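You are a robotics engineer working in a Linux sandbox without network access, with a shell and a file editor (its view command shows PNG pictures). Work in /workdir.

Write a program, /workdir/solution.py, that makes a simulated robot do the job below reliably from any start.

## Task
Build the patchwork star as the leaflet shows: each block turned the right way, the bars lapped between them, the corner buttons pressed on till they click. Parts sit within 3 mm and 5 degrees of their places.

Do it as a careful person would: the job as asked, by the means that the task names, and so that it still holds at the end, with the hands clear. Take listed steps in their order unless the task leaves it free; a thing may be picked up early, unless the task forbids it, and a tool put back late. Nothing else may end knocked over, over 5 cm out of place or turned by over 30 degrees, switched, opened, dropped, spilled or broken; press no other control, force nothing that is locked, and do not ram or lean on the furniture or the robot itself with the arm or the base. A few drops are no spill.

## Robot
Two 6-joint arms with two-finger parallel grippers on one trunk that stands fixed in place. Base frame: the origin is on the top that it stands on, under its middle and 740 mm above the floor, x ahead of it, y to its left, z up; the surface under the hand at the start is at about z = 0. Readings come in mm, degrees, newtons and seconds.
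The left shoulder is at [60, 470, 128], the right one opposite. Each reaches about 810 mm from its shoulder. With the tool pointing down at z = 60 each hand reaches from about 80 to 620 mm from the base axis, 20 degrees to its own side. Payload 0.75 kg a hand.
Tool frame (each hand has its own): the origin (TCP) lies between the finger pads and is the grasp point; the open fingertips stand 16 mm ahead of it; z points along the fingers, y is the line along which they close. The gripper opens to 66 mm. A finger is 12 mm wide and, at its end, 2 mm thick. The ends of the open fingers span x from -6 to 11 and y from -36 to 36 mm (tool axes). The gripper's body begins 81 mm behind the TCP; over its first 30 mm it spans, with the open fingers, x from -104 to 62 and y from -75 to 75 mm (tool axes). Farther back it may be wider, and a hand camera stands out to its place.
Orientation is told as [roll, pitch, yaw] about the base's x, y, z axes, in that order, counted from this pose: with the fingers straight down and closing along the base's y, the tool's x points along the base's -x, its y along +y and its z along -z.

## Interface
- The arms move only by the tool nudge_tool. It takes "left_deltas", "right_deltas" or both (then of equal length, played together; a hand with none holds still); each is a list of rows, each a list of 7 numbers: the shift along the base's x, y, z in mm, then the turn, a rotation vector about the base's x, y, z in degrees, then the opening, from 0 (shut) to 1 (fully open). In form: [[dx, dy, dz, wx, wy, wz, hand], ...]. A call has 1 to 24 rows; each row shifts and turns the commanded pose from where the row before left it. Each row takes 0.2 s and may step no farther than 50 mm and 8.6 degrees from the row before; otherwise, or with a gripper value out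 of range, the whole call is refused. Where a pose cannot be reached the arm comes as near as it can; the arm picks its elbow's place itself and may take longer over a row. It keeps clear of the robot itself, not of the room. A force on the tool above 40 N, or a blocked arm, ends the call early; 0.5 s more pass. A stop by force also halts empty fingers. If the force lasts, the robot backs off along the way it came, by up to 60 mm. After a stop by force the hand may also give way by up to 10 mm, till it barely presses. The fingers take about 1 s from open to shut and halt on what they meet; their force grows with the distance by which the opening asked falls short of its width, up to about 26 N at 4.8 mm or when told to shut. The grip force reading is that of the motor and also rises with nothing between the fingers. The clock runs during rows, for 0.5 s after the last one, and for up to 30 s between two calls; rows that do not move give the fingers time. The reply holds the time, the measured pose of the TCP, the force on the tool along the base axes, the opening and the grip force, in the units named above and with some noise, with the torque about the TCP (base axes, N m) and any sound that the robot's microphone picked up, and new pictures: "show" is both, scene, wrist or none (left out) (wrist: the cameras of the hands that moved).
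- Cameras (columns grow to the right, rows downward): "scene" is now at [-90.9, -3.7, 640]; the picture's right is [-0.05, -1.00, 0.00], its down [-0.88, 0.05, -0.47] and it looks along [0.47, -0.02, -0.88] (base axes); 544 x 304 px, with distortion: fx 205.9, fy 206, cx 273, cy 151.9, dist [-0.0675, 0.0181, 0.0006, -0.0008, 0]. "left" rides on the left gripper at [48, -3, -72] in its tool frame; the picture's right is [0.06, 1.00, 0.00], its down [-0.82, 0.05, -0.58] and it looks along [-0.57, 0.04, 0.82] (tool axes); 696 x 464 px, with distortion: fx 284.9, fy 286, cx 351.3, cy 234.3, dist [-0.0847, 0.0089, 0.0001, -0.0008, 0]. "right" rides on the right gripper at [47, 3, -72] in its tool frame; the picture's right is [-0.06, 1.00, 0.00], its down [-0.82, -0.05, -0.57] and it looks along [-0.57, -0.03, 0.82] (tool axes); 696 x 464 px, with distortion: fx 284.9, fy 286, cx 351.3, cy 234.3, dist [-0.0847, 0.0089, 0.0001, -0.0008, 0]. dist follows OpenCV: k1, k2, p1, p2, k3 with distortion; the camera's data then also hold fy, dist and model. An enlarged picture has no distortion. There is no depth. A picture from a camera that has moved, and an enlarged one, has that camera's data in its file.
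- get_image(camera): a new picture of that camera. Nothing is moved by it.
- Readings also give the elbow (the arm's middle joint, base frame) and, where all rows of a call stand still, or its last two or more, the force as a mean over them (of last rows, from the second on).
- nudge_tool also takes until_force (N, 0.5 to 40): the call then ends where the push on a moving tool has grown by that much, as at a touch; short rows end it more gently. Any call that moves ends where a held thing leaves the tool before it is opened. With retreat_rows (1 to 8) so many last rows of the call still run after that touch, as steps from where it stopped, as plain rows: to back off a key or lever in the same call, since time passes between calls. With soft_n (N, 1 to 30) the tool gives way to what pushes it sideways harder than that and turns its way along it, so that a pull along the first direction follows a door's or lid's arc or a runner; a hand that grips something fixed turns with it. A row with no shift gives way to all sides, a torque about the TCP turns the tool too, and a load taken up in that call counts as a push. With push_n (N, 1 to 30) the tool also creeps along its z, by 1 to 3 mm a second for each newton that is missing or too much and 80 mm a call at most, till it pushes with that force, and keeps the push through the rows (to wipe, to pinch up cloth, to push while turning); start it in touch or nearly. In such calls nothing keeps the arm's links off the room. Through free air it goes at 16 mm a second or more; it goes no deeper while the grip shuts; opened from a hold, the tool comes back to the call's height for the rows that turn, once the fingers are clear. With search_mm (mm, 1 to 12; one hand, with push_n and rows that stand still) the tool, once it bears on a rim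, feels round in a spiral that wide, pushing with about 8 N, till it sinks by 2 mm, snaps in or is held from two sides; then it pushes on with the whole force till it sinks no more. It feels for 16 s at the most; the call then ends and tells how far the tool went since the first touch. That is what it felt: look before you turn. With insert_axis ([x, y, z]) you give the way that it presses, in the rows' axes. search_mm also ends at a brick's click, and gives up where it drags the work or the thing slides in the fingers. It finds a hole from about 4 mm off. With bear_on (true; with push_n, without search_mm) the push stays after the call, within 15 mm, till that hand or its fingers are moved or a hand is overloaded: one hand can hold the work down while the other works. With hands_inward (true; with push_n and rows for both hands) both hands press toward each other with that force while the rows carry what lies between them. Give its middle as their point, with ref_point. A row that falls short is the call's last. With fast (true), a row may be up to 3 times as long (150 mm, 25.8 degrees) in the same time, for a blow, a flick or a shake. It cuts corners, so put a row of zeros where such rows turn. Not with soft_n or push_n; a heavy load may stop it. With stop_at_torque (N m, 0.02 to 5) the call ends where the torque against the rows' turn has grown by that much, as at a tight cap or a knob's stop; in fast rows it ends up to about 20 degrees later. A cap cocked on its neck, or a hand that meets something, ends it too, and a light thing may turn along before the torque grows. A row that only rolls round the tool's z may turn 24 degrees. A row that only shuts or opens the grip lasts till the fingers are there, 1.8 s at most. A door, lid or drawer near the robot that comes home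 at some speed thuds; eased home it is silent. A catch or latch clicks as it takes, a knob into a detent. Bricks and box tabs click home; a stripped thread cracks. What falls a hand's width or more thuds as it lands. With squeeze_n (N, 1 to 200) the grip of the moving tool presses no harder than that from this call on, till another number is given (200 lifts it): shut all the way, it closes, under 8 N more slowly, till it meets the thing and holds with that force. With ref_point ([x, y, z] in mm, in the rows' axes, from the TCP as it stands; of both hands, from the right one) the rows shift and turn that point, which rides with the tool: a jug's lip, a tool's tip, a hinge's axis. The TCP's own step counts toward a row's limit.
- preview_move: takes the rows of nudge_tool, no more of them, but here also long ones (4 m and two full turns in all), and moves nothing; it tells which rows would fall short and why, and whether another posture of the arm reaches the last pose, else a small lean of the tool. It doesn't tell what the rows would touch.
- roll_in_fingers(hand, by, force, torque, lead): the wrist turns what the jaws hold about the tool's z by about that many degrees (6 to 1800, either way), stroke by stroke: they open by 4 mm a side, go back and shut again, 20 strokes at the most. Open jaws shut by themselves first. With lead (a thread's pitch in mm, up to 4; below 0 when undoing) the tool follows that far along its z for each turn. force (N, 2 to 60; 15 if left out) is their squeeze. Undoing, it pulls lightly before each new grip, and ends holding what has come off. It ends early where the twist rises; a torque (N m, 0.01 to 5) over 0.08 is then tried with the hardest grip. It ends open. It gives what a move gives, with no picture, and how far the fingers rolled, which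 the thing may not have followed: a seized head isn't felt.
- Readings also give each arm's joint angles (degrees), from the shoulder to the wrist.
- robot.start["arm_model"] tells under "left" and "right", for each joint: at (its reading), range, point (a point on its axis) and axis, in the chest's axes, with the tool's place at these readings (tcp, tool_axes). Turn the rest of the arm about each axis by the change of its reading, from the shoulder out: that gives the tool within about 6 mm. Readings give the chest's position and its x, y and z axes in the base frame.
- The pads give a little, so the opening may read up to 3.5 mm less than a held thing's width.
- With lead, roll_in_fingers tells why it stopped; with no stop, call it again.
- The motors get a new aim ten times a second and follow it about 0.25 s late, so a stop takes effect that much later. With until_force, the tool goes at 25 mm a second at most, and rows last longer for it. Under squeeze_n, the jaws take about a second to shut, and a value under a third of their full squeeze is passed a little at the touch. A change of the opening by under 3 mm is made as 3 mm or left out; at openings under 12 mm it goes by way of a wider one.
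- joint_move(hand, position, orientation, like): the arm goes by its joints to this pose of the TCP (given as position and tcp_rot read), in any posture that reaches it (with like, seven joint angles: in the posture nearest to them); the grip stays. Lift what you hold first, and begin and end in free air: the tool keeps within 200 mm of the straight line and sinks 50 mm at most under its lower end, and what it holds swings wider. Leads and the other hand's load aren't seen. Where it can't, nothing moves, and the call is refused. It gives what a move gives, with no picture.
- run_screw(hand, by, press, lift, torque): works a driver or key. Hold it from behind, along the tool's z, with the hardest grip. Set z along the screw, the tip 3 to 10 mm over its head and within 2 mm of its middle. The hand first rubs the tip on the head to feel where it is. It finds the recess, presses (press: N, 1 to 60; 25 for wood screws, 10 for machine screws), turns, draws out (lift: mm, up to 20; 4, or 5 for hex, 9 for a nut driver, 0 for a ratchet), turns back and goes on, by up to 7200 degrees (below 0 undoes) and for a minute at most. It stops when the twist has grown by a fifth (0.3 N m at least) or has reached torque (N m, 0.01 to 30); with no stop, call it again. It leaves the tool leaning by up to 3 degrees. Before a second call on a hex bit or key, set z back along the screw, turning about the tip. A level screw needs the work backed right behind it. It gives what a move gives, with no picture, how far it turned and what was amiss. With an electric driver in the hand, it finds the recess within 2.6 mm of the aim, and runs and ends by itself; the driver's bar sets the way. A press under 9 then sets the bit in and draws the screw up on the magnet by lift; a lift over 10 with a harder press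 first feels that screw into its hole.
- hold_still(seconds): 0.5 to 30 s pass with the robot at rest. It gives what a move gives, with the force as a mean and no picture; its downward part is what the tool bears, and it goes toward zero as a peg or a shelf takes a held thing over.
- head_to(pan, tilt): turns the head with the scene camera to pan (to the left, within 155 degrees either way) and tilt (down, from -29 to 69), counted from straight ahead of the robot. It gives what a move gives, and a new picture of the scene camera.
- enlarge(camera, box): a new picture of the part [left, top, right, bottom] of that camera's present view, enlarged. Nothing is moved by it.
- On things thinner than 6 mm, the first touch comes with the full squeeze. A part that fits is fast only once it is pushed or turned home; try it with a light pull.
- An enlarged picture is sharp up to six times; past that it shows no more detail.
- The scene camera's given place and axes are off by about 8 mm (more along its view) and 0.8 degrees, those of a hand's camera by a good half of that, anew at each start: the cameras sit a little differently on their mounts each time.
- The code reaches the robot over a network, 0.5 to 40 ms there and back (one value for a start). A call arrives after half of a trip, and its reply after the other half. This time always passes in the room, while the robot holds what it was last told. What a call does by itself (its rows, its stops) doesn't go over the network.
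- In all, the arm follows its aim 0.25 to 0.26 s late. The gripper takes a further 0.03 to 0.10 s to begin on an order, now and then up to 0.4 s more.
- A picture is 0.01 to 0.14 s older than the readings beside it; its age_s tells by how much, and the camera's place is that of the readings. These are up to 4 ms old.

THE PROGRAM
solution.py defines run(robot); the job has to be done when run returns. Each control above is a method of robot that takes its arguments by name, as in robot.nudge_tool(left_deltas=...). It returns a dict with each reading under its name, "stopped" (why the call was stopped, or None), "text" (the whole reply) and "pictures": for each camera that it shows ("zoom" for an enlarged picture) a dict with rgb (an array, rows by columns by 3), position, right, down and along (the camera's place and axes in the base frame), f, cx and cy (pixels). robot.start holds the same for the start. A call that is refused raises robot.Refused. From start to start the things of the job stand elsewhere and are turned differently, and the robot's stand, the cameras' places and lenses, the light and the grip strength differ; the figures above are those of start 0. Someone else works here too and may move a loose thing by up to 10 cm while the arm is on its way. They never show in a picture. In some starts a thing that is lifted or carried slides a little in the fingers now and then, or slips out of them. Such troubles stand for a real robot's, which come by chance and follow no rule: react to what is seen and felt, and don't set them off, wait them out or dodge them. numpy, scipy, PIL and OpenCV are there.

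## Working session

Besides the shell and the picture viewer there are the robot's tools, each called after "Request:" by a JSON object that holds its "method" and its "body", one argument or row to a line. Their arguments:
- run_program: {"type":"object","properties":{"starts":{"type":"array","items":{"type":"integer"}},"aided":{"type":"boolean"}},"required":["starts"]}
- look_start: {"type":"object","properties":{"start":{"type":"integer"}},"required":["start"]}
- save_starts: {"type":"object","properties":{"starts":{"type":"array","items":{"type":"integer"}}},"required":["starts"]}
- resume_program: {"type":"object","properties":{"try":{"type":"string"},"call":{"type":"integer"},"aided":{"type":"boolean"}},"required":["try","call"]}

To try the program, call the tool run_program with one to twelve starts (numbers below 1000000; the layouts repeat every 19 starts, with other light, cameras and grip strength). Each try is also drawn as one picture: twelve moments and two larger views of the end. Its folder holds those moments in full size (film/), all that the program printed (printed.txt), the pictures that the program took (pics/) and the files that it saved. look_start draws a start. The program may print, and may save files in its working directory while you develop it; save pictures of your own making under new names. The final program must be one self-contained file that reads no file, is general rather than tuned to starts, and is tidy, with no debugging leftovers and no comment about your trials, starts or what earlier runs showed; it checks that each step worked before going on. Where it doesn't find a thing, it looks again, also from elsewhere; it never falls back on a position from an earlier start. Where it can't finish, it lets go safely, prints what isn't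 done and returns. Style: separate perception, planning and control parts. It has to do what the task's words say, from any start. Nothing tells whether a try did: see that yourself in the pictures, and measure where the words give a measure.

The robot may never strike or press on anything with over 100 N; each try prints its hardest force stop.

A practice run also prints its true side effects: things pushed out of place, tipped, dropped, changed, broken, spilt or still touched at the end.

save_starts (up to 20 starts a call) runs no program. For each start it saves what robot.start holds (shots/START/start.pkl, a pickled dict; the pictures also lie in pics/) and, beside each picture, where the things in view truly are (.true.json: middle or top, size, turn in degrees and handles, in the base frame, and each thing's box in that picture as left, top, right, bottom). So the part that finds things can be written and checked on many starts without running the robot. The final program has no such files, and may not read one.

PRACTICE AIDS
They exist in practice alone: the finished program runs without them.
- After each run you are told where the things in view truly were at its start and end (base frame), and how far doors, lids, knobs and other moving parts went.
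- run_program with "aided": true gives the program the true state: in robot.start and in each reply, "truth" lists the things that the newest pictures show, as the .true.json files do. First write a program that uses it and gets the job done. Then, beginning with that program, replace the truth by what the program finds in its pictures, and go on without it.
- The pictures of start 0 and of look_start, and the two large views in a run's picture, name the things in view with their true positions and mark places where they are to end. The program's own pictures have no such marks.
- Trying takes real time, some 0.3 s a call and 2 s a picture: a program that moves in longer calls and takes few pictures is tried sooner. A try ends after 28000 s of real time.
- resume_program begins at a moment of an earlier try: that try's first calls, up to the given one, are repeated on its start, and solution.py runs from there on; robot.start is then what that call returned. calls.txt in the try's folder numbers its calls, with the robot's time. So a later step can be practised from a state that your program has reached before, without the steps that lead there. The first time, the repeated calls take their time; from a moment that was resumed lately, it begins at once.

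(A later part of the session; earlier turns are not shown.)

Request:
{"method": "run_program", "body": {
  "starts": [310,311,312,313,314,315,316,317,318,319,320,321],
  "aided": false
}}

```text
start 310: the program ran to its end; ended at 1391 s after 948 calls; force stops 0; side effects: none; picture: runs/026_start310/film.png
truly, at the start (base frame, mm): patchwork board middle [395.0, 106.0, 25.0], turned -82.0 degrees; patchwork block middle [200.0, 282.0, 9.0], turned -116.0 degrees; patchwork block middle [390.0, 396.0, 9.0], turned 7.0 degrees; patchwork block middle [487.0, 532.0, 9.0], turned -103.0 degrees; patchwork block middle [215.0, 480.0, 9.0], turned -12.0 degrees; patchwork block middle [498.0, 306.0, 9.0], turned 174.0 degrees; patchwork block middle [262.0, 388.0, 9.0], turned -110.0 degrees; patchwork block middle [354.0, 309.0, 9.0], turned 176.0 degrees; patchwork block middle [332.0, 521.0, 9.0], turned -103.0 degrees; patchwork block middle [468.0, 431.0, 9.0], turned 2.0 degrees; light bar middle [361.0, -66.0, 14.0], turned 5.0 degrees; light bar middle [326.0, -114.0, 14.0], turned -2.0 degrees; light bar middle [369.0, -160.0, 14.0], turned -1.0 degrees; dark bar middle [333.0, -207.0, 14.0], turned -5.0 degrees; dark bar middle [378.0, -259.0, 14.0], turned 0.0 degrees; dark bar middle [391.0, -325.0, 14.0], turned 3.0 degrees
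truly, at the end (base frame, mm): patchwork board middle [395.0, 107.0, 25.0], turned -82.0 degrees; patchwork block middle [395.0, 107.0, 21.0], turned 98.0 degrees; patchwork block middle [385.0, 177.0, 21.0], turned 8.0 degrees; patchwork block middle [466.0, 117.0, 21.0], turned -82.0 degrees; patchwork block middle [405.0, 37.0, 21.0], turned -172.0 degrees; patchwork block middle [325.0, 97.0, 21.0], turned 98.0 degrees; patchwork block middle [476.0, 47.0, 21.0], turned 8.0 degrees; patchwork block middle [315.0, 167.0, 21.0], turned -172.0 degrees; patchwork block middle [455.0, 187.0, 21.0], turned 98.0 degrees; patchwork block middle [335.0, 27.0, 21.0], turned -82.0 degrees; light bar middle [430.0, 112.0, 26.0], turned -82.0 degrees; light bar middle [360.0, 102.0, 26.0], turned -82.0 degrees; light bar middle [289.0, 92.0, 26.0], turned 98.0 degrees; dark bar middle [380.0, 213.0, 26.0], turned 8.0 degrees; dark bar middle [390.0, 142.0, 26.0], turned 8.0 degrees; dark bar middle [410.0, 1.0, 26.0], turned -172.0 degrees
Setback: the right arm was stopped: stopped in row 8 (right hand): the held thing left the tool; the commanded pose is now the measured one.
Setback: the right arm cannot reach that far.
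Setback: the right arm cannot reach that far.
The star is finished.

start 311: the program ran to its end; ended at 1382 s after 923 calls; force stops 0; side effects: none; picture: runs/026_start311/film.png
truly, at the start (base frame, mm): patchwork board middle [401.0, 32.0, 25.0], turned -89.0 degrees; patchwork block middle [202.0, 152.0, 9.0], turned -101.0 degrees; patchwork block middle [369.0, 274.0, 9.0], turned 1.0 degrees; patchwork block middle [469.0, 426.0, 9.0], turned -100.0 degrees; patchwork block middle [256.0, 398.0, 9.0], turned -26.0 degrees; patchwork block middle [480.0, 212.0, 9.0], turned 178.0 degrees; patchwork block middle [196.0, 289.0, 9.0], turned -100.0 degrees; patchwork block middle [294.0, 221.0, 9.0], turned 169.0 degrees; patchwork block middle [336.0, 399.0, 9.0], turned -86.0 degrees; patchwork block middle [469.0, 294.0, 9.0], turned -2.0 degrees; light bar middle [348.0, -151.0, 14.0], turned 12.0 degrees; light bar middle [347.0, -217.0, 14.0], turned -4.0 degrees; light bar middle [382.0, -261.0, 14.0], turned 0.0 degrees; dark bar middle [343.0, -300.0, 14.0], turned -2.0 degrees; dark bar middle [413.0, -338.0, 14.0], turned -1.0 degrees; dark bar middle [280.0, -385.0, 14.0], turned -5.0 degrees
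truly, at the end (base frame, mm): patchwork board middle [400.0, 33.0, 25.0], turned -89.0 degrees; patchwork block middle [400.0, 33.0, 21.0], turned 1.0 degrees; patchwork block middle [329.0, 32.0, 21.0], turned 91.0 degrees; patchwork block middle [399.0, 104.0, 21.0], turned 1.0 degrees; patchwork block middle [401.0, -38.0, 21.0], turned -179.0 degrees; patchwork block middle [472.0, 34.0, 21.0], turned -89.0 degrees; patchwork block middle [470.0, 105.0, 21.0], turned 91.0 degrees; patchwork block middle [328.0, 103.0, 21.0], turned -179.0 degrees; patchwork block middle [473.0, -37.0, 21.0], turned 1.0 degrees; patchwork block middle [330.0, -39.0, 21.0], turned -89.0 degrees; light bar middle [365.0, 33.0, 26.0], turned -89.0 degrees; light bar middle [293.0, 32.0, 26.0], turned -89.0 degrees; light bar middle [436.0, 34.0, 26.0], turned 91.0 degrees; dark bar middle [398.0, 139.0, 26.0], turned -179.0 degrees; dark bar middle [399.0, 69.0, 26.0], turned -179.0 degrees; dark bar middle [400.0, -3.0, 26.0], turned -179.0 degrees
Setback: the left arm was stopped: stopped in row 10 (left hand): the held thing left the tool; the commanded pose is now the measured one.
Setback: the right arm was stopped: stopped in row 7 (right hand): the held thing left the tool; the commanded pose is now the measured one.
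Setback: the right arm was stopped: stopped in row 1 (right hand): the held thing left the tool; the commanded pose is now the measured one.
The star is finished.

start 312: the program ran to its end; ended at 1182 s after 829 calls; force stops 0; side effects: none; picture: runs/026_start312/film.png
truly, at the start (base frame, mm): patchwork board middle [371.0, 123.0, 25.0], turned -96.0 degrees; patchwork block middle [273.0, 301.0, 9.0], turned -89.0 degrees; patchwork block middle [401.0, 393.0, 9.0], turned -6.0 degrees; patchwork block middle [485.0, 485.0, 9.0], turned -156.0 degrees; patchwork block middle [293.0, 487.0, 9.0], turned -7.0 degrees; patchwork block middle [469.0, 305.0, 9.0], turned -171.0 degrees; patchwork block middle [271.0, 403.0, 9.0], turned -87.0 degrees; patchwork block middle [382.0, 315.0, 9.0], turned -177.0 degrees; patchwork block middle [371.0, 529.0, 9.0], turned -98.0 degrees; patchwork block middle [484.0, 405.0, 9.0], turned 4.0 degrees; light bar middle [342.0, -71.0, 14.0], turned -4.0 degrees; light bar middle [373.0, -117.0, 14.0], turned -1.0 degrees; light bar middle [406.0, -167.0, 14.0], turned -2.0 degrees; dark bar middle [365.0, -212.0, 14.0], turned -2.0 degrees; dark bar middle [367.0, -252.0, 14.0], turned 2.0 degrees; dark bar middle [356.0, -318.0, 14.0], turned -3.0 degrees
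truly, at the end (base frame, mm): patchwork board middle [371.0, 121.0, 25.0], turned -97.0 degrees; patchwork block middle [371.0, 122.0, 21.0], turned 83.0 degrees; patchwork block middle [300.0, 129.0, 21.0], turned 84.0 degrees; patchwork block middle [379.0, 192.0, 21.0], turned -7.0 degrees; patchwork block middle [362.0, 51.0, 21.0], turned 173.0 degrees; patchwork block middle [441.0, 113.0, 21.0], turned -97.0 degrees; patchwork block middle [433.0, 42.0, 21.0], turned -7.0 degrees; patchwork block middle [449.0, 184.0, 21.0], turned 83.0 degrees; patchwork block middle [308.0, 200.0, 21.0], turned 173.0 degrees; patchwork block middle [292.0, 59.0, 21.0], turned -96.0 degrees; light bar middle [265.0, 133.0, 26.0], turned 83.0 degrees; light bar middle [335.0, 125.0, 26.0], turned 83.0 degrees; light bar middle [406.0, 117.0, 26.0], turned 83.0 degrees; dark bar middle [375.0, 157.0, 26.0], turned 174.0 degrees; dark bar middle [367.0, 86.0, 26.0], turned -6.0 degrees; dark bar middle [359.0, 15.0, 26.0], turned 173.0 degrees
Setback: the yellow block is not where it was.
The star is finished.

start 313: the program ran to its end; ended at 1279 s after 880 calls; force stops 0; side effects: none; picture: runs/026_start313/film.png
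truly, at the start (base frame, mm): patchwork board middle [393.0, 93.0, 25.0], turned -93.0 degrees; patchwork block middle [243.0, 291.0, 9.0], turned 163.0 degrees; patchwork block middle [383.0, 377.0, 9.0], turned 0.0 degrees; patchwork block middle [493.0, 504.0, 9.0], turned -100.0 degrees; patchwork block middle [301.0, 488.0, 9.0], turned 20.0 degrees; patchwork block middle [464.0, 273.0, 9.0], turned -168.0 degrees; patchwork block middle [196.0, 382.0, 9.0], turned -109.0 degrees; patchwork block middle [346.0, 270.0, 9.0], turned 165.0 degrees; patchwork block middle [402.0, 491.0, 9.0], turned -93.0 degrees; patchwork block middle [456.0, 393.0, 9.0], turned 5.0 degrees; light bar middle [376.0, -74.0, 14.0], turned 0.0 degrees; light bar middle [303.0, -119.0, 14.0], turned -2.0 degrees; light bar middle [388.0, -168.0, 14.0], turned 0.0 degrees; dark bar middle [400.0, -219.0, 14.0], turned -1.0 degrees; dark bar middle [368.0, -255.0, 14.0], turned -180.0 degrees; dark bar middle [417.0, -320.0, 14.0], turned -10.0 degrees
truly, at the end (base frame, mm): patchwork board middle [393.0, 93.0, 25.0], turned -92.0 degrees; patchwork block middle [393.0, 93.0, 21.0], turned 87.0 degrees; patchwork block middle [322.0, 96.0, 21.0], turned 88.0 degrees; patchwork block middle [390.0, 22.0, 21.0], turned 178.0 degrees; patchwork block middle [396.0, 164.0, 21.0], turned -3.0 degrees; patchwork block middle [464.0, 90.0, 21.0], turned -92.0 degrees; patchwork block middle [461.0, 19.0, 21.0], turned -2.0 degrees; patchwork block middle [467.0, 161.0, 21.0], turned 88.0 degrees; patchwork block middle [325.0, 167.0, 21.0], turned 178.0 degrees; patchwork block middle [319.0, 25.0, 21.0], turned -92.0 degrees; light bar middle [429.0, 91.0, 26.0], turned -92.0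 degrees; light bar middle [286.0, 97.0, 26.0], turned -92.0 degrees; light bar middle [358.0, 94.0, 26.0], turned 88.0 degrees; dark bar middle [391.0, 57.0, 26.0], turned 178.0 degrees; dark bar middle [395.0, 128.0, 26.0], turned -2.0 degrees; dark bar middle [398.0, 200.0, 26.0], turned -2.0 degrees
Setback: the left arm was stopped: stopped in row 9 (left hand): the held thing left the tool; the commanded pose is now the measured one.
Setback: the yellow block is not where it was.
Setback: the right arm was stopped: stopped in row 10 (right hand): the held thing left the tool; the commanded pose is now the measured one.
The star is finished.

start 314: the program ran to its end; ended at 1143 s after 776 calls; force stops 0; side effects: none; picture: runs/026_start314/film.png
truly, at the start (base frame, mm): patchwork board middle [364.0, 28.0, 25.0], turned 90.0 degrees; patchwork block middle [313.0, 199.0, 9.0], turned -83.0 degrees; patchwork block middle [403.0, 279.0, 9.0], turned 6.0 degrees; patchwork block middle [517.0, 426.0, 9.0], turned -106.0 degrees; patchwork block middle [159.0, 314.0, 9.0], turned 40.0 degrees; patchwork block middle [510.0, 205.0, 9.0], turned 176.0 degrees; patchwork block middle [271.0, 334.0, 9.0], turned -71.0 degrees; patchwork block middle [390.0, 205.0, 9.0], turned 178.0 degrees; patchwork block middle [359.0, 415.0, 9.0], turned -83.0 degrees; patchwork block middle [489.0, 336.0, 9.0], turned -19.0 degrees; light bar middle [308.0, -138.0, 14.0], turned 3.0 degrees; light bar middle [403.0, -221.0, 14.0], turned -4.0 degrees; light bar middle [356.0, -269.0, 14.0], turned -2.0 degrees; dark bar middle [376.0, -314.0, 14.0], turned 1.0 degrees; dark bar middle [380.0, -354.0, 14.0], turned 0.0 degrees; dark bar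 middle [321.0, -422.0, 14.0], turned 18.0 degrees
truly, at the end (base frame, mm): patchwork board middle [365.0, 28.0, 25.0], turned 90.0 degrees; patchwork block middle [365.0, 27.0, 21.0], turned 0.0 degrees; patchwork block middle [293.0, 27.0, 21.0], turned 90.0 degrees; patchwork block middle [364.0, 99.0, 21.0], turned 0.0 degrees; patchwork block middle [435.0, 28.0, 21.0], turned -90.0 degrees; patchwork block middle [365.0, -44.0, 21.0], turned -180.0 degrees; patchwork block middle [293.0, 98.0, 21.0], turned -180.0 degrees; patchwork block middle [436.0, -43.0, 21.0], turned 0.0 degrees; patchwork block middle [435.0, 99.0, 21.0], turned 90.0 degrees; patchwork block middle [294.0, -44.0, 21.0], turned -90.0 degrees; light bar middle [400.0, 28.0, 26.0], turned -90.0 degrees; light bar middle [471.0, 28.0, 26.0], turned 90.0 degrees; light bar middle [329.0, 27.0, 26.0], turned -90.0 degrees; dark bar middle [365.0, 63.0, 26.0], turned -180.0 degrees; dark bar middle [364.0, 134.0, 26.0], turned -180.0 degrees; dark bar middle [365.0, -8.0, 26.0], turned -180.0 degrees
Setback: the right arm was stopped: stopped in row 9 (right hand): the held thing left the tool; the commanded pose is now the measured one.
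The star is finished.

start 315: the program ran to its end; ended at 1099 s after 746 calls; force stops 0; side effects: none; picture: runs/026_start315/film.png
truly, at the start (base frame, mm): patchwork board middle [396.0, 9.0, 25.0], turned -96.0 degrees; patchwork block middle [280.0, 217.0, 9.0], turned -101.0 degrees; patchwork block middle [397.0, 282.0, 9.0], turned -2.0 degrees; patchwork block middle [497.0, 413.0, 9.0], turned -86.0 degrees; patchwork block middle [278.0, 407.0, 9.0], turned -167.0 degrees; patchwork block middle [495.0, 209.0, 9.0], turned -168.0 degrees; patchwork block middle [193.0, 234.0, 9.0], turned -86.0 degrees; patchwork block middle [403.0, 210.0, 9.0], turned -179.0 degrees; patchwork block middle [387.0, 407.0, 9.0], turned -55.0 degrees; patchwork block middle [473.0, 323.0, 9.0], turned -13.0 degrees; light bar middle [376.0, -172.0, 14.0], turned 3.0 degrees; light bar middle [380.0, -216.0, 14.0], turned 0.0 degrees; light bar middle [358.0, -271.0, 14.0], turned -2.0 degrees; dark bar middle [397.0, -316.0, 14.0], turned -3.0 degrees; dark bar middle [380.0, -354.0, 14.0], turned 0.0 degrees; dark bar middle [355.0, -394.0, 14.0], turned 1.0 degrees
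truly, at the end (base frame, mm): patchwork board middle [396.0, 9.0, 25.0], turned -96.0 degrees; patchwork block middle [396.0, 9.0, 21.0], turned -6.0 degrees; patchwork block middle [388.0, -62.0, 21.0], turned 174.0 degrees; patchwork block middle [325.0, 16.0, 21.0], turned 84.0 degrees; patchwork block middle [403.0, 80.0, 21.0], turned -6.0 degrees; patchwork block middle [467.0, 1.0, 21.0], turned -96.0 degrees; patchwork block middle [474.0, 72.0, 21.0], turned 84.0 degrees; patchwork block middle [318.0, -54.0, 21.0], turned -96.0 degrees; patchwork block middle [333.0, 87.0, 21.0], turned 174.0 degrees; patchwork block middle [459.0, -69.0, 21.0], turned -6.0 degrees; light bar middle [431.0, 5.0, 26.0], turned -96.0 degrees; light bar middle [290.0, 21.0, 26.0], turned 84.0 degrees; light bar middle [360.0, 13.0, 26.0], turned -96.0 degrees; dark bar middle [399.0, 45.0, 26.0], turned 174.0 degrees; dark bar middle [407.0, 115.0, 26.0], turned 174.0 degrees; dark bar middle [392.0, -27.0, 26.0], turned 174.0 degrees
The star is finished.

start 316: the program ran to its end; ended at 1020 s after 695 calls; force stops 0; side effects: none; picture: runs/026_start316/film.png
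truly, at the start (base frame, mm): patchwork board middle [353.0, -39.0, 25.0], turned -96.0 degrees; patchwork block middle [178.0, 156.0, 9.0], turned -97.0 degrees; patchwork block middle [324.0, 259.0, 9.0], turned -5.0 degrees; patchwork block middle [431.0, 359.0, 9.0], turned 64.0 degrees; patchwork block middle [114.0, 325.0, 9.0], turned 38.0 degrees; patchwork block middle [445.0, 165.0, 9.0], turned -178.0 degrees; patchwork block middle [206.0, 275.0, 9.0], turned -91.0 degrees; patchwork block middle [272.0, 140.0, 9.0], turned -179.0 degrees; patchwork block middle [279.0, 379.0, 9.0], turned -78.0 degrees; patchwork block middle [428.0, 264.0, 9.0], turned -2.0 degrees; light bar middle [383.0, -219.0, 14.0], turned -6.0 degrees; light bar middle [364.0, -278.0, 14.0], turned -1.0 degrees; light bar middle [330.0, -312.0, 14.0], turned 0.0 degrees; dark bar middle [279.0, -367.0, 14.0], turned 0.0 degrees; dark bar middle [330.0, -404.0, 14.0], turned 0.0 degrees; dark bar middle [330.0, -450.0, 14.0], turned 0.0 degrees
truly, at the end (base frame, mm): patchwork board middle [353.0, -39.0, 25.0], turned -96.0 degrees; patchwork block middle [353.0, -39.0, 21.0], turned -6.0 degrees; patchwork block middle [282.0, -32.0, 21.0], turned 84.0 degrees; patchwork block middle [360.0, 31.0, 21.0], turned -6.0 degrees; patchwork block middle [424.0, -46.0, 21.0], turned -96.0 degrees; patchwork block middle [346.0, -110.0, 21.0], turned 174.0 degrees; patchwork block middle [289.0, 39.0, 21.0], turned 174.0 degrees; patchwork block middle [275.0, -103.0, 21.0], turned -96.0 degrees; patchwork block middle [431.0, 25.0, 21.0], turned 84.0 degrees; patchwork block middle [417.0, -117.0, 21.0], turned -6.0 degrees; light bar middle [247.0, -28.0, 26.0], turned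 84.0 degrees; light bar middle [388.0, -43.0, 26.0], turned -96.0 degrees; light bar middle [318.0, -35.0, 26.0], turned 84.0 degrees; dark bar middle [363.0, 67.0, 26.0], turned 174.0 degrees; dark bar middle [357.0, -4.0, 26.0], turned 174.0 degrees; dark bar middle [349.0, -74.0, 26.0], turned 174.0 degrees
The star is finished.

start 317: the program ran to its end; ended at 1097 s after 745 calls; force stops 0; side effects: none; picture: runs/026_start317/film.png
truly, at the start (base frame, mm): patchwork board middle [406.0, 19.0, 25.0], turned -83.0 degrees; patchwork block middle [218.0, 199.0, 9.0], turned -75.0 degrees; patchwork block middle [381.0, 289.0, 9.0], turned -6.0 degrees; patchwork block middle [510.0, 369.0, 9.0], turned -97.0 degrees; patchwork block middle [194.0, 353.0, 9.0], turned -6.0 degrees; patchwork block middle [516.0, 215.0, 9.0], turned -170.0 degrees; patchwork block middle [279.0, 317.0, 9.0], turned -105.0 degrees; patchwork block middle [336.0, 201.0, 9.0], turned -179.0 degrees; patchwork block middle [400.0, 406.0, 9.0], turned -100.0 degrees; patchwork block middle [489.0, 294.0, 9.0], turned -4.0 degrees; light bar middle [299.0, -159.0, 14.0], turned -2.0 degrees; light bar middle [400.0, -215.0, 14.0], turned -6.0 degrees; light bar middle [381.0, -268.0, 14.0], turned -3.0 degrees; dark bar middle [383.0, -310.0, 14.0], turned -2.0 degrees; dark bar middle [342.0, -358.0, 14.0], turned -5.0 degrees; dark bar middle [338.0, -426.0, 14.0], turned 0.0 degrees
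truly, at the end (base frame, mm): patchwork board middle [406.0, 19.0, 25.0], turned -83.0 degrees; patchwork block middle [406.0, 19.0, 21.0], turned 7.0 degrees; patchwork block middle [397.0, 89.0, 21.0], turned 7.0 degrees; patchwork block middle [416.0, -52.0, 21.0], turned -173.0 degrees; patchwork block middle [336.0, 10.0, 21.0], turned 97.0 degrees; patchwork block middle [477.0, 28.0, 21.0], turned -83.0 degrees; patchwork block middle [486.0, -43.0, 21.0], turned 7.0 degrees; patchwork block middle [345.0, -61.0, 21.0], turned -83.0 degrees; patchwork block middle [327.0, 80.0, 21.0], turned -173.0 degrees; patchwork block middle [468.0, 98.0, 21.0], turned 98.0 degrees; light bar middle [300.0, 5.0, 26.0], turned -83.0 degrees; light bar middle [441.0, 23.0, 26.0], turned 97.0 degrees; light bar middle [371.0, 14.0, 26.0], turned -83.0 degrees; dark bar middle [401.0, 54.0, 26.0], turned -173.0 degrees; dark bar middle [411.0, -17.0, 26.0], turned -173.0 degrees; dark bar middle [393.0, 124.0, 26.0], turned -173.0 degrees
The star is finished.

start 318: the program ran to its end; ended at 1085 s after 751 calls; force stops 0; side effects: none; picture: runs/026_start318/film.png
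truly, at the start (base frame, mm): patchwork board middle [389.0, 17.0, 25.0], turned -171.0 degrees; patchwork block middle [291.0, 213.0, 9.0], turned -85.0 degrees; patchwork block middle [385.0, 281.0, 9.0], turned 2.0 degrees; patchwork block middle [509.0, 389.0, 9.0], turned -93.0 degrees; patchwork block middle [209.0, 375.0, 9.0], turned -15.0 degrees; patchwork block middle [461.0, 206.0, 9.0], turned -170.0 degrees; patchwork block middle [185.0, 277.0, 9.0], turned -80.0 degrees; patchwork block middle [385.0, 200.0, 9.0], turned -176.0 degrees; patchwork block middle [380.0, 398.0, 9.0], turned -106.0 degrees; patchwork block middle [490.0, 307.0, 9.0], turned -9.0 degrees; light bar middle [395.0, -173.0, 14.0], turned 2.0 degrees; light bar middle [379.0, -213.0, 14.0], turned 2.0 degrees; light bar middle [371.0, -262.0, 14.0], turned -6.0 degrees; dark bar middle [381.0, -313.0, 14.0], turned -2.0 degrees; dark bar middle [380.0, -354.0, 14.0], turned 0.0 degrees; dark bar middle [351.0, -409.0, 14.0], turned 176.0 degrees
truly, at the end (base frame, mm): patchwork board middle [388.0, 16.0, 25.0], turned -171.0 degrees; patchwork block middle [389.0, 17.0, 21.0], turned 9.0 degrees; patchwork block middle [377.0, 87.0, 21.0], turned 9.0 degrees; patchwork block middle [400.0, -54.0, 21.0], turned -171.0 degrees; patchwork block middle [318.0, 5.0, 21.0], turned 99.0 degrees; patchwork block middle [458.0, 27.0, 21.0], turned -81.0 degrees; patchwork block middle [307.0, 76.0, 21.0], turned -171.0 degrees; patchwork block middle [329.0, -65.0, 21.0], turned -81.0 degrees; patchwork block middle [448.0, 98.0, 21.0], turned 99.0 degrees; patchwork block middle [470.0, -43.0, 21.0], turned 9.0 degrees; light bar middle [383.0, 52.0, 26.0], turned 9.0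 degrees; light bar middle [372.0, 122.0, 26.0], turned 9.0 degrees; light bar middle [394.0, -18.0, 26.0], turned -171.0 degrees; dark bar middle [494.0, 33.0, 26.0], turned 99.0 degrees; dark bar middle [423.0, 22.0, 26.0], turned 99.0 degrees; dark bar middle [283.0, 0.0, 26.0], turned 99.0 degrees
The star is finished.

start 319: the program ran to its end; ended at 1153 s after 758 calls; force stops 0; side effects: none; picture: runs/026_start319/film.png
truly, at the start (base frame, mm): patchwork board middle [344.0, 51.0, 25.0], turned -80.0 degrees; patchwork block middle [241.0, 262.0, 9.0], turned -83.0 degrees; patchwork block middle [334.0, 355.0, 9.0], turned 6.0 degrees; patchwork block middle [415.0, 473.0, 9.0], turned -86.0 degrees; patchwork block middle [140.0, 347.0, 9.0], turned -136.0 degrees; patchwork block middle [442.0, 257.0, 9.0], turned 173.0 degrees; patchwork block middle [251.0, 375.0, 9.0], turned -82.0 degrees; patchwork block middle [335.0, 268.0, 9.0], turned -167.0 degrees; patchwork block middle [262.0, 454.0, 9.0], turned -74.0 degrees; patchwork block middle [447.0, 371.0, 9.0], turned 0.0 degrees; light bar middle [339.0, -123.0, 14.0], turned 2.0 degrees; light bar middle [348.0, -172.0, 14.0], turned 1.0 degrees; light bar middle [310.0, -225.0, 14.0], turned 1.0 degrees; dark bar middle [300.0, -263.0, 14.0], turned -2.0 degrees; dark bar middle [330.0, -304.0, 14.0], turned 0.0 degrees; dark bar middle [260.0, -351.0, 14.0], turned 0.0 degrees
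truly, at the end (base frame, mm): patchwork board middle [344.0, 52.0, 25.0], turned -80.0 degrees; patchwork block middle [344.0, 52.0, 21.0], turned -170.0 degrees; patchwork block middle [332.0, 122.0, 21.0], turned 10.0 degrees; patchwork block middle [274.0, 40.0, 21.0], turned 100.0 degrees; patchwork block middle [356.0, -18.0, 21.0], turned -170.0 degrees; patchwork block middle [414.0, 64.0, 21.0], turned -80.0 degrees; patchwork block middle [426.0, -6.0, 21.0], turned 10.0 degrees; patchwork block middle [262.0, 110.0, 21.0], turned -170.0 degrees; patchwork block middle [286.0, -30.0, 21.0], turned -80.0 degrees; patchwork block middle [402.0, 134.0, 21.0], turned 100.0 degrees; light bar middle [308.0, 46.0, 26.0], turned 100.0 degrees; light bar middle [238.0, 34.0, 26.0], turned 100.0 degrees; light bar middle [378.0, 58.0, 26.0], turned 100.0 degrees; dark bar middle [326.0, 157.0, 26.0], turned -170.0 degrees; dark bar middle [337.0, 87.0, 26.0], turned 10.0 degrees; dark bar middle [362.0, -53.0, 26.0], turned -170.0 degrees
Setback: the teal block is not where it was.
The star is finished.

start 320: the program ran to its end; ended at 1161 s after 816 calls; force stops 0; side effects: none; picture: runs/026_start320/film.png
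truly, at the start (base frame, mm): patchwork board middle [378.0, -103.0, 25.0], turned -95.0 degrees; patchwork block middle [258.0, 107.0, 9.0], turned -131.0 degrees; patchwork block middle [397.0, 186.0, 9.0], turned -8.0 degrees; patchwork block middle [475.0, 316.0, 9.0], turned -80.0 degrees; patchwork block middle [213.0, 245.0, 9.0], turned 18.0 degrees; patchwork block middle [489.0, 106.0, 9.0], turned -176.0 degrees; patchwork block middle [306.0, 242.0, 9.0], turned -77.0 degrees; patchwork block middle [414.0, 99.0, 9.0], turned 173.0 degrees; patchwork block middle [389.0, 328.0, 9.0], turned -86.0 degrees; patchwork block middle [494.0, 226.0, 9.0], turned -6.0 degrees; light bar middle [311.0, -275.0, 14.0], turned 5.0 degrees; light bar middle [380.0, -316.0, 14.0], turned 0.0 degrees; light bar middle [292.0, -367.0, 14.0], turned 2.0 degrees; dark bar middle [383.0, -410.0, 14.0], turned -4.0 degrees; dark bar middle [407.0, -467.0, 14.0], turned -4.0 degrees; dark bar middle [437.0, -532.0, 14.0], turned 3.0 degrees
truly, at the end (base frame, mm): patchwork board middle [379.0, -104.0, 25.0], turned -94.0 degrees; patchwork block middle [379.0, -104.0, 21.0], turned 176.0 degrees; patchwork block middle [384.0, -33.0, 21.0], turned -4.0 degrees; patchwork block middle [308.0, -98.0, 21.0], turned 86.0 degrees; patchwork block middle [373.0, -175.0, 21.0], turned 176.0 degrees; patchwork block middle [449.0, -109.0, 21.0], turned -94.0 degrees; patchwork block middle [313.0, -28.0, 21.0], turned 176.0 degrees; patchwork block middle [455.0, -38.0, 21.0], turned 86.0 degrees; patchwork block middle [302.0, -169.0, 21.0], turned -94.0 degrees; patchwork block middle [444.0, -180.0, 21.0], turned -4.0 degrees; light bar middle [343.0, -101.0, 26.0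], turned 86.0 degrees; light bar middle [272.0, -96.0, 26.0], turned 86.0 degrees; light bar middle [414.0, -106.0, 26.0], turned -94.0 degrees; dark bar middle [371.0, -210.0, 26.0], turned -4.0 degrees; dark bar middle [376.0, -139.0, 26.0], turned 176.0 degrees; dark bar middle [381.0, -68.0, 26.0], turned 176.0 degrees
Setback: the teal block is not where it was.
The star is finished.

start 321: the program ran to its end; ended at 1085 s after 757 calls; force stops 0; side effects: none; picture: runs/026_start321/film.png
truly, at the start (base frame, mm): patchwork board middle [401.0, 45.0, 25.0], turned -91.0 degrees; patchwork block middle [216.0, 241.0, 9.0], turned -100.0 degrees; patchwork block middle [401.0, 351.0, 9.0], turned 7.0 degrees; patchwork block middle [498.0, 463.0, 9.0], turned 76.0 degrees; patchwork block middle [281.0, 438.0, 9.0], turned -35.0 degrees; patchwork block middle [482.0, 220.0, 9.0], turned -166.0 degrees; patchwork block middle [204.0, 343.0, 9.0], turned -119.0 degrees; patchwork block middle [361.0, 270.0, 9.0], turned -162.0 degrees; patchwork block middle [365.0, 469.0, 9.0], turned -93.0 degrees; patchwork block middle [500.0, 348.0, 9.0], turned -4.0 degrees; light bar middle [343.0, -119.0, 14.0], turned -1.0 degrees; light bar middle [367.0, -168.0, 14.0], turned -4.0 degrees; light bar middle [376.0, -213.0, 14.0], turned 1.0 degrees; dark bar middle [397.0, -264.0, 14.0], turned 1.0 degrees; dark bar middle [358.0, -308.0, 14.0], turned 2.0 degrees; dark bar middle [386.0, -353.0, 14.0], turned 2.0 degrees
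truly, at the end (base frame, mm): patchwork board middle [401.0, 45.0, 25.0], turned -91.0 degrees; patchwork block middle [402.0, 45.0, 21.0], turned -1.0 degrees; patchwork block middle [330.0, 47.0, 21.0], turned 89.0 degrees; patchwork block middle [403.0, 116.0, 21.0], turned -1.0 degrees; patchwork block middle [400.0, -26.0, 21.0], turned 179.0 degrees; patchwork block middle [473.0, 44.0, 21.0], turned -91.0 degrees; patchwork block middle [474.0, 115.0, 21.0], turned 89.0 degrees; patchwork block middle [332.0, 118.0, 21.0], turned 179.0 degrees; patchwork block middle [329.0, -24.0, 21.0], turned -91.0 degrees; patchwork block middle [471.0, -27.0, 21.0], turned -1.0 degrees; light bar middle [294.0, 48.0, 26.0], turned 89.0 degrees; light bar middle [437.0, 45.0, 26.0], turned 89.0 degrees; light bar middle [366.0, 46.0, 26.0], turned -91.0 degrees; dark bar middle [402.0, 81.0, 26.0], turned 179.0 degrees; dark bar middle [399.0, -61.0, 26.0], turned 179.0 degrees; dark bar middle [400.0, 10.0, 26.0], turned 179.0 degrees
Setback: the teal block is not where it was.
The star is finished.
```

```bash
cd /workdir && cat dev/end.py && python3 dev/end.py 026 && python3 -c "
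from PIL import Image; print(Image.open('tmp/a.png').size)"; ls runs/026_start310 runs/026_start310/film
```

```text
"""python3 dev/end.py RUN [starts] -> tmp/a.png : the board in the last overview of each try"""
import sys; sys.path.insert(0,'/workdir/dev'); from lib import *
import json,re,os
ims=[]
runs=sorted(glob.glob(f'/workdir/runs/{sys.argv[1]}_start*'))
if sys.argv[2:]: runs=[r for r in runs if r.split('start')[-1] in sys.argv[2:]]
for run in runs:
    Z=sorted(glob.glob(run+'/pics/*_zoom.png'),key=lambda f:int(os.path.basename(f).split('_')[0]))[-4:]
    tiles=[{**json.load(open(z[:-3]+'json')),'rgb':cv2.imread(z)[:,:,::-1].astype(np.float32)} for z in Z]
    pic=Picture(stitched(tiles,600),camera_pose(tiles[0])); view=ColourView(pic,table_colour([pic]))
    w=World()
    for s in w.slots: s.filled=True
    f=find_board(view,w); c=pic.project([f.place[:3,3]+(0,0,25)])[0]
    M=np.array([[1,0,-(c[0]-130)],[0,1,-(c[1]-110)]])*1.6
    im=u8(cv2.warpAffine(pic.rgb,M,(416,352),flags=cv2.INTER_CUBIC))[:,:,::-1].copy()
    cv2.putText(im,run.split('start')[-1]+f' q{f.quality:.2f}',(4,16),0,.55,(0,0,0),2); ims.append(im)
n=min(len(ims),4)
while len(ims)%n: ims.append(0*ims[0])
cv2.imwrite('/workdir/tmp/a.png',np.vstack([np.hstack(ims[i:i+n]) for i in range(0,len(ims),n)]))
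(1664, 1056)
runs/026_start310:
calls.txt
film
film.png
pics
printed.txt
solution.py

runs/026_start310/film:
00_0s.png
01_49s.png
02_118s.png
03_187s.png
04_299s.png
05_573s.png
06_630s.png
07_814s.png
08_876s.png
09_999s.png
10_1363s.png
11_1391s.png
```

View /workdir/tmp/a.png

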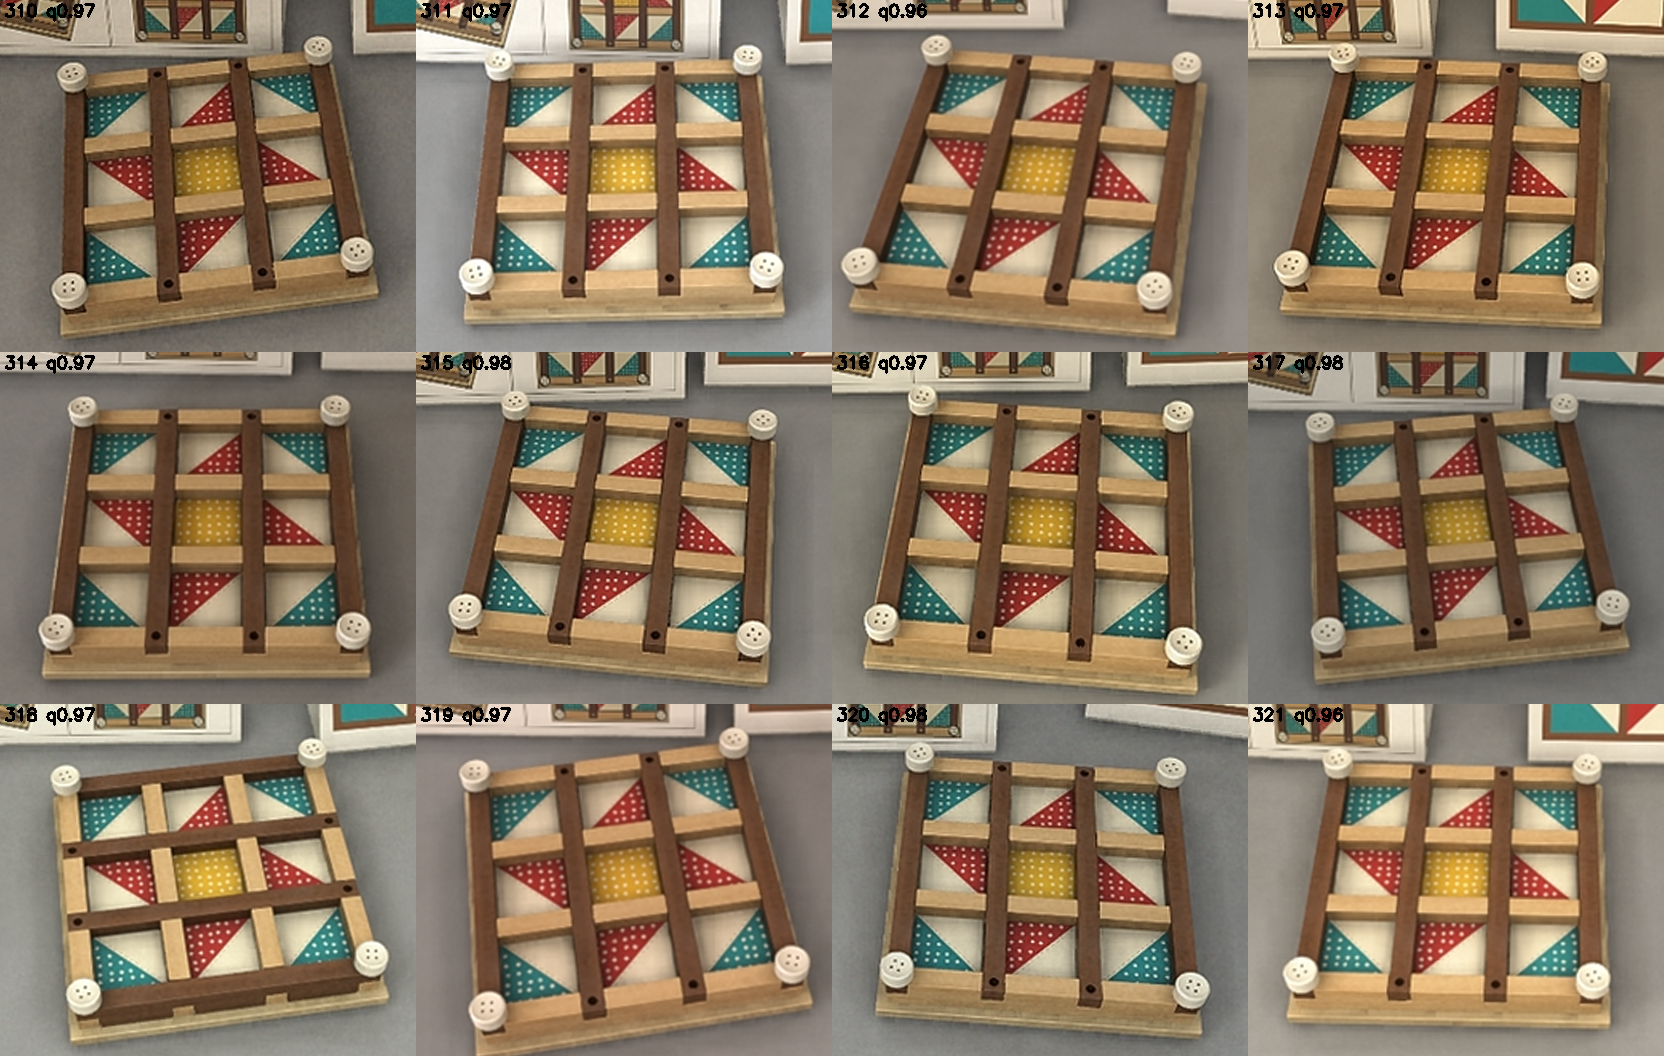

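```bash
cd /workdir && head -5 runs/026_start310/calls.txt | cut -c1-300; grep -n -i -E "left the tool|stopp" runs/026_start310/calls.txt | cut -c1-260; for r in runs/026_start3*; do echo $r $(grep -c -i -E "snap|click" $r/calls.txt) $(grep -c -i thud $r/calls.txt); done; ls runs/026_start310/pics | head -8; ls runs/026_start310/pics | wc -l; cat dev/pm.py
```

```text
1 2.8 s nudge_tool
2 7.1 s nudge_tool
3 8.2 s head_to
4 8.2 s enlarge
5 8.2 s enlarge
runs/026_start310 0 0
runs/026_start311 0 0
runs/026_start312 0 0
runs/026_start313 0 0
runs/026_start314 0 0
runs/026_start315 0 0
runs/026_start316 0 0
runs/026_start317 0 0
runs/026_start318 0 0
runs/026_start319 0 0
runs/026_start320 0 0
runs/026_start321 0 0
000_left.json
000_left.png
000_right.json
000_right.png
000_scene.json
000_scene.png
004_scene.json
004_scene.png
638
"""python3 dev/pm.py RUN_startK cols scale n n n ... : montage of the try's saved pictures -> tmp/a.png"""
import sys,glob,cv2,numpy as np
run,cols,sc=sys.argv[1],int(sys.argv[2]),float(sys.argv[3]); ims=[]
for n in sys.argv[4:]:
    f=glob.glob(f'/workdir/runs/{run}/pics/{int(n):03d}_*.png')[0]; im=cv2.resize(cv2.imread(f),(int(696*sc),int(464*sc)),interpolation=cv2.INTER_AREA)
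    cv2.putText(im,f.split('/')[-1][:-4],(4,16),0,.55,(0,0,255),2); ims.append(im)
while len(ims)%cols: ims.append(0*ims[0])
cv2.imwrite('/workdir/tmp/a.png',np.vstack([np.hstack(ims[i:i+cols]) for i in range(0,len(ims),cols)]))
```

View /workdir/runs/026_start310/film.png

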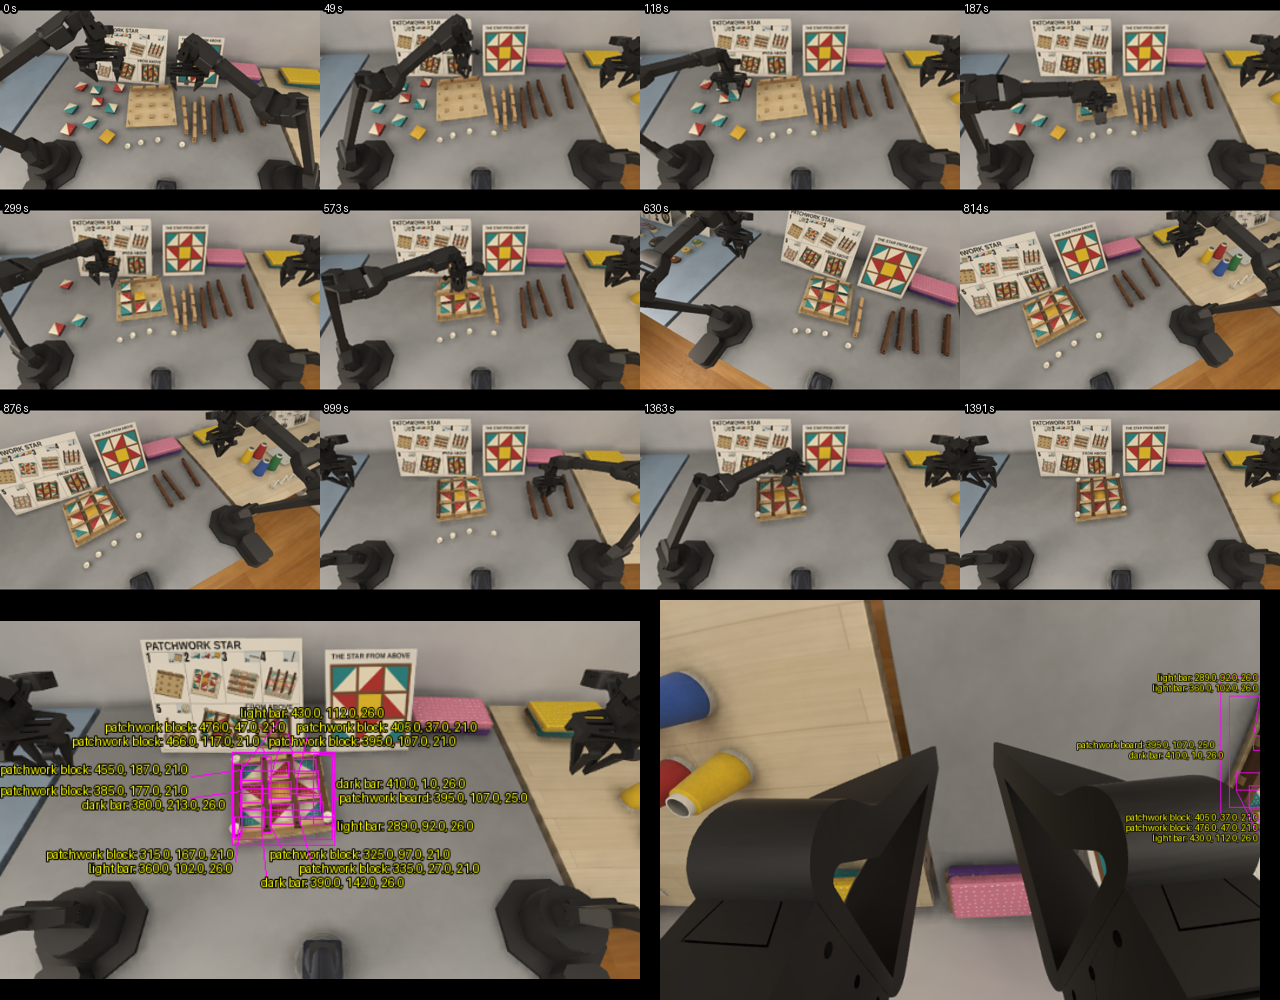

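```bash
cd /workdir && awk '$2>=740 && $2<=1000' runs/026_start310/calls.txt | awk '{printf "%s:%s:%s  ", $1,$2,substr($4,1,5)}'; echo; ls runs/026_start310/pics/*.png | xargs -n1 basename | awk -F_ '$1>=480 && $1<=720' | tr '\n' ' '
```

```text
466:740.9:nudge  467:743.9:nudge  468:744.6:nudge  469:746.2:nudge  470:747.0:nudge  471:748.3:nudge  472:749.6:nudge  473:752.0:nudge  474:752.7:nudge  475:758.2:nudge  476:760.5:nudge  477:761.2:nudge  478:762.3:nudge  479:763.1:nudge  480:763.8:nudge  481:764.5:nudge  482:765.2:nudge  483:765.9:nudge  484:766.1:enlar  485:767.4:nudge  486:768.2:nudge  487:769.9:nudge  488:770.6:nudge  489:770.8:enlar  490:772.4:nudge  491:773.1:nudge  492:773.3:enlar  493:775.2:nudge  494:775.9:nudge  495:776.0:enlar  496:777.5:nudge  497:778.2:nudge  498:779.4:nudge  499:781.5:nudge  500:782.2:nudge  501:782.4:enlar  502:784.0:nudge  503:785.8:nudge  504:786.6:nudge  505:787.3:nudge  506:788.0:nudge  507:789.2:nudge  508:790.4:nudge  509:791.1:nudge  510:791.8:nudge  511:792.5:nudge  512:793.2:nudge  513:794.0:nudge  514:794.7:nudge  515:795.5:nudge  516:797.5:nudge  517:798.4:nudge  518:799.1:nudge  519:800.2:nudge  520:802.1:nudge  521:807.6:nudge  522:809.7:nudge  523:811.0:head_  524:811.0:enlar  525:811.1:enlar  526:811.1:enlar  527:811.1:enlar  528:814.1:head_  529:814.1:enlar  530:814.1:enlar  531:814.2:enlar  532:814.2:enlar  533:816.7:head_  534:816.7:enlar  535:816.7:enlar  536:816.8:enlar  537:816.8:enlar  538:824.8:nudge  539:825.5:nudge  540:831.2:nudge  541:834.1:nudge  542:834.8:nudge  543:846.7:nudge  544:847.5:nudge  545:847.6:enlar  546:849.7:nudge  547:851.4:nudge  548:852.5:nudge  549:853.7:nudge  550:854.4:nudge  551:855.1:nudge  552:855.8:nudge  553:857.8:nudge  554:859.7:nudge  555:860.6:nudge  556:861.3:nudge  557:862.5:nudge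  558:864.4:nudge  559:869.9:nudge  560:872.0:nudge  561:873.3:head_  562:873.3:enlar  563:873.3:enlar  564:873.3:enlar  565:873.3:enlar  566:876.3:head_  567:876.3:enlar  568:876.3:enlar  569:876.4:enlar  570:876.4:enlar  571:878.9:head_  572:878.9:enlar  573:879.0:enlar  574:879.0:enlar  575:879.0:enlar  576:891.3:nudge  577:893.0:nudge  578:893.7:nudge  579:895.8:nudge  580:896.5:nudge  581:909.4:nudge  582:910.3:nudge  583:912.0:nudge  584:912.7:nudge  585:914.2:nudge  586:914.9:nudge  587:915.6:nudge  588:917.0:nudge  589:919.1:nudge  590:919.8:nudge  591:921.1:head_  592:921.1:enlar  593:921.2:enlar  594:921.2:enlar  595:921.2:enlar  596:929.5:nudge  597:930.6:nudge  598:931.4:nudge  599:932.9:nudge  600:934.0:nudge  601:934.8:nudge  602:936.1:nudge  603:938.2:nudge  604:938.9:nudge  605:940.1:nudge  606:942.0:nudge  607:947.2:nudge  608:948.2:head_  609:948.2:enlar  610:948.2:enlar  611:948.3:enlar  612:948.3:enlar  613:955.2:nudge  614:955.9:nudge  615:957.6:nudge  616:958.3:nudge  617:959.6:nudge  618:960.4:nudge  619:961.7:nudge  620:964.0:nudge  621:964.8:nudge  622:968.0:nudge  623:968.7:nudge  624:969.8:nudge  625:970.5:nudge  626:971.2:nudge  627:971.9:nudge  628:972.1:enlar  629:973.4:nudge  630:974.1:nudge  631:975.2:nudge  632:975.9:nudge  633:976.0:enlar  634:977.5:nudge  635:978.2:nudge  636:978.4:enlar  637:980.2:nudge  638:981.0:nudge  639:981.1:enlar  640:982.5:nudge  641:983.2:nudge  642:984.3:nudge  643:986.5:nudge  644:987.2:nudge  645:987.3:enlar  646:990.8:nudge  647:993.1:nudge  648:993.9:nudge  649:995.5:nudge  650:996.2:nudge  651:997.5:nudge  652:998.6:nudge  
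486_left.png 490_left.png 495_left.png 497_left.png 500_left.png 504_left.png 507_left.png 512_left.png 515_right.png 518_right.png 522_right.png 525_right.png 531_right.png 532_zoom.png 536_right.png 537_zoom.png 539_right.png 540_zoom.png 542_right.png 543_zoom.png 548_right.png 549_zoom.png 563_right.png 572_scene.png 573_zoom.png 574_zoom.png 575_zoom.png 576_zoom.png 577_scene.png 578_zoom.png 579_zoom.png 580_zoom.png 581_zoom.png 582_scene.png 583_zoom.png 584_zoom.png 585_zoom.png 586_zoom.png 588_right.png 591_right.png 593_right.png 594_zoom.png 601_right.png 611_scene.png 612_zoom.png 613_zoom.png 614_zoom.png 615_zoom.png 616_scene.png 617_zoom.png 618_zoom.png 619_zoom.png 620_zoom.png 621_scene.png 622_zoom.png 623_zoom.png 624_zoom.png 625_zoom.png 628_right.png 630_right.png 632_right.png 634_right.png 640_right.png 641_scene.png 642_zoom.png 643_zoom.png 644_zoom.png 645_zoom.png 648_right.png 658_scene.png 659_zoom.png 660_zoom.png 661_zoom.png 662_zoom.png 664_left.png 666_left.png 671_left.png 673_left.png 677_left.png 678_zoom.png 682_left.png 683_zoom.png 685_left.png 686_zoom.png 688_left.png 689_zoom.png 694_left.png 695_zoom.png 698_right.png 700_right.png 705_right.png 708_right.png 714_right.png 715_zoom.png 719_right.png 720_zoom.png 
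```

```bash
cd /workdir && python3 dev/pm.py 026_start310 4 0.6 531 532 536 540 548 549 563 573 588 593 594 601 628 632 640 648; cat dev/resume.py | head -40; cat dev/build.sh
```

```text
"""python3 dev/resume.py RUN_startK:CALL ... : dev build that goes on from the moments after drops, to the end of that family"""
import sys; sys.path.insert(0,'/workdir/dev'); from lib import *
import base64,subprocess,re
out=[]
for arg in sys.argv[1:]:
    run,k=arg.split(':'); k=int(k); L=load(run); N=notes(run)
    ks,n=[(x[0],x[2]) for x in N if x[0]<k and x[1]=='state'][-1]
    start=dict(L[0][2]); start['pictures']={c:{**p,'rgb':np.zeros((2,2,3),np.uint8)} for c,p in start['pictures'].items()}; start.pop('truth',None)
    taken=None
    for l in open(f'/workdir/runs/{run}/dbg.txt'):
        w=l.split()
        if ks<=int(w[0])<k and w[1] in('MOVE','RESCUE'): taken=np.array(re.search(r'\[([^\]]*)\]',l)[1].split()[:2],float)
    family=[s.kind.family for s,f in zip(star_slots(),n['filled']) if not f][0]
    out.append(dict(start=start,state=n,taken=taken,clock=L[k][2]['clock'],family=family))
open('/workdir/tmp/append.py','w').write(f'import base64\nRESUMES+=pickle.loads(base64.b64decode({base64.b64encode(pickle.dumps(out))!r}))\n')
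subprocess.run('/workdir/dev/build.sh; cat /workdir/tmp/append.py >> /workdir/solution.py',shell=True)
#!/bin/bash
# development build: sources + recorder; optional argument: python to append (e.g. STAGE.update(...))
cd /workdir && (cat src/*.py dev/rec.py; echo "$1") > solution.py && python3 -c "import ast;ast.parse(open('solution.py').read())" && wc -l solution.py
```

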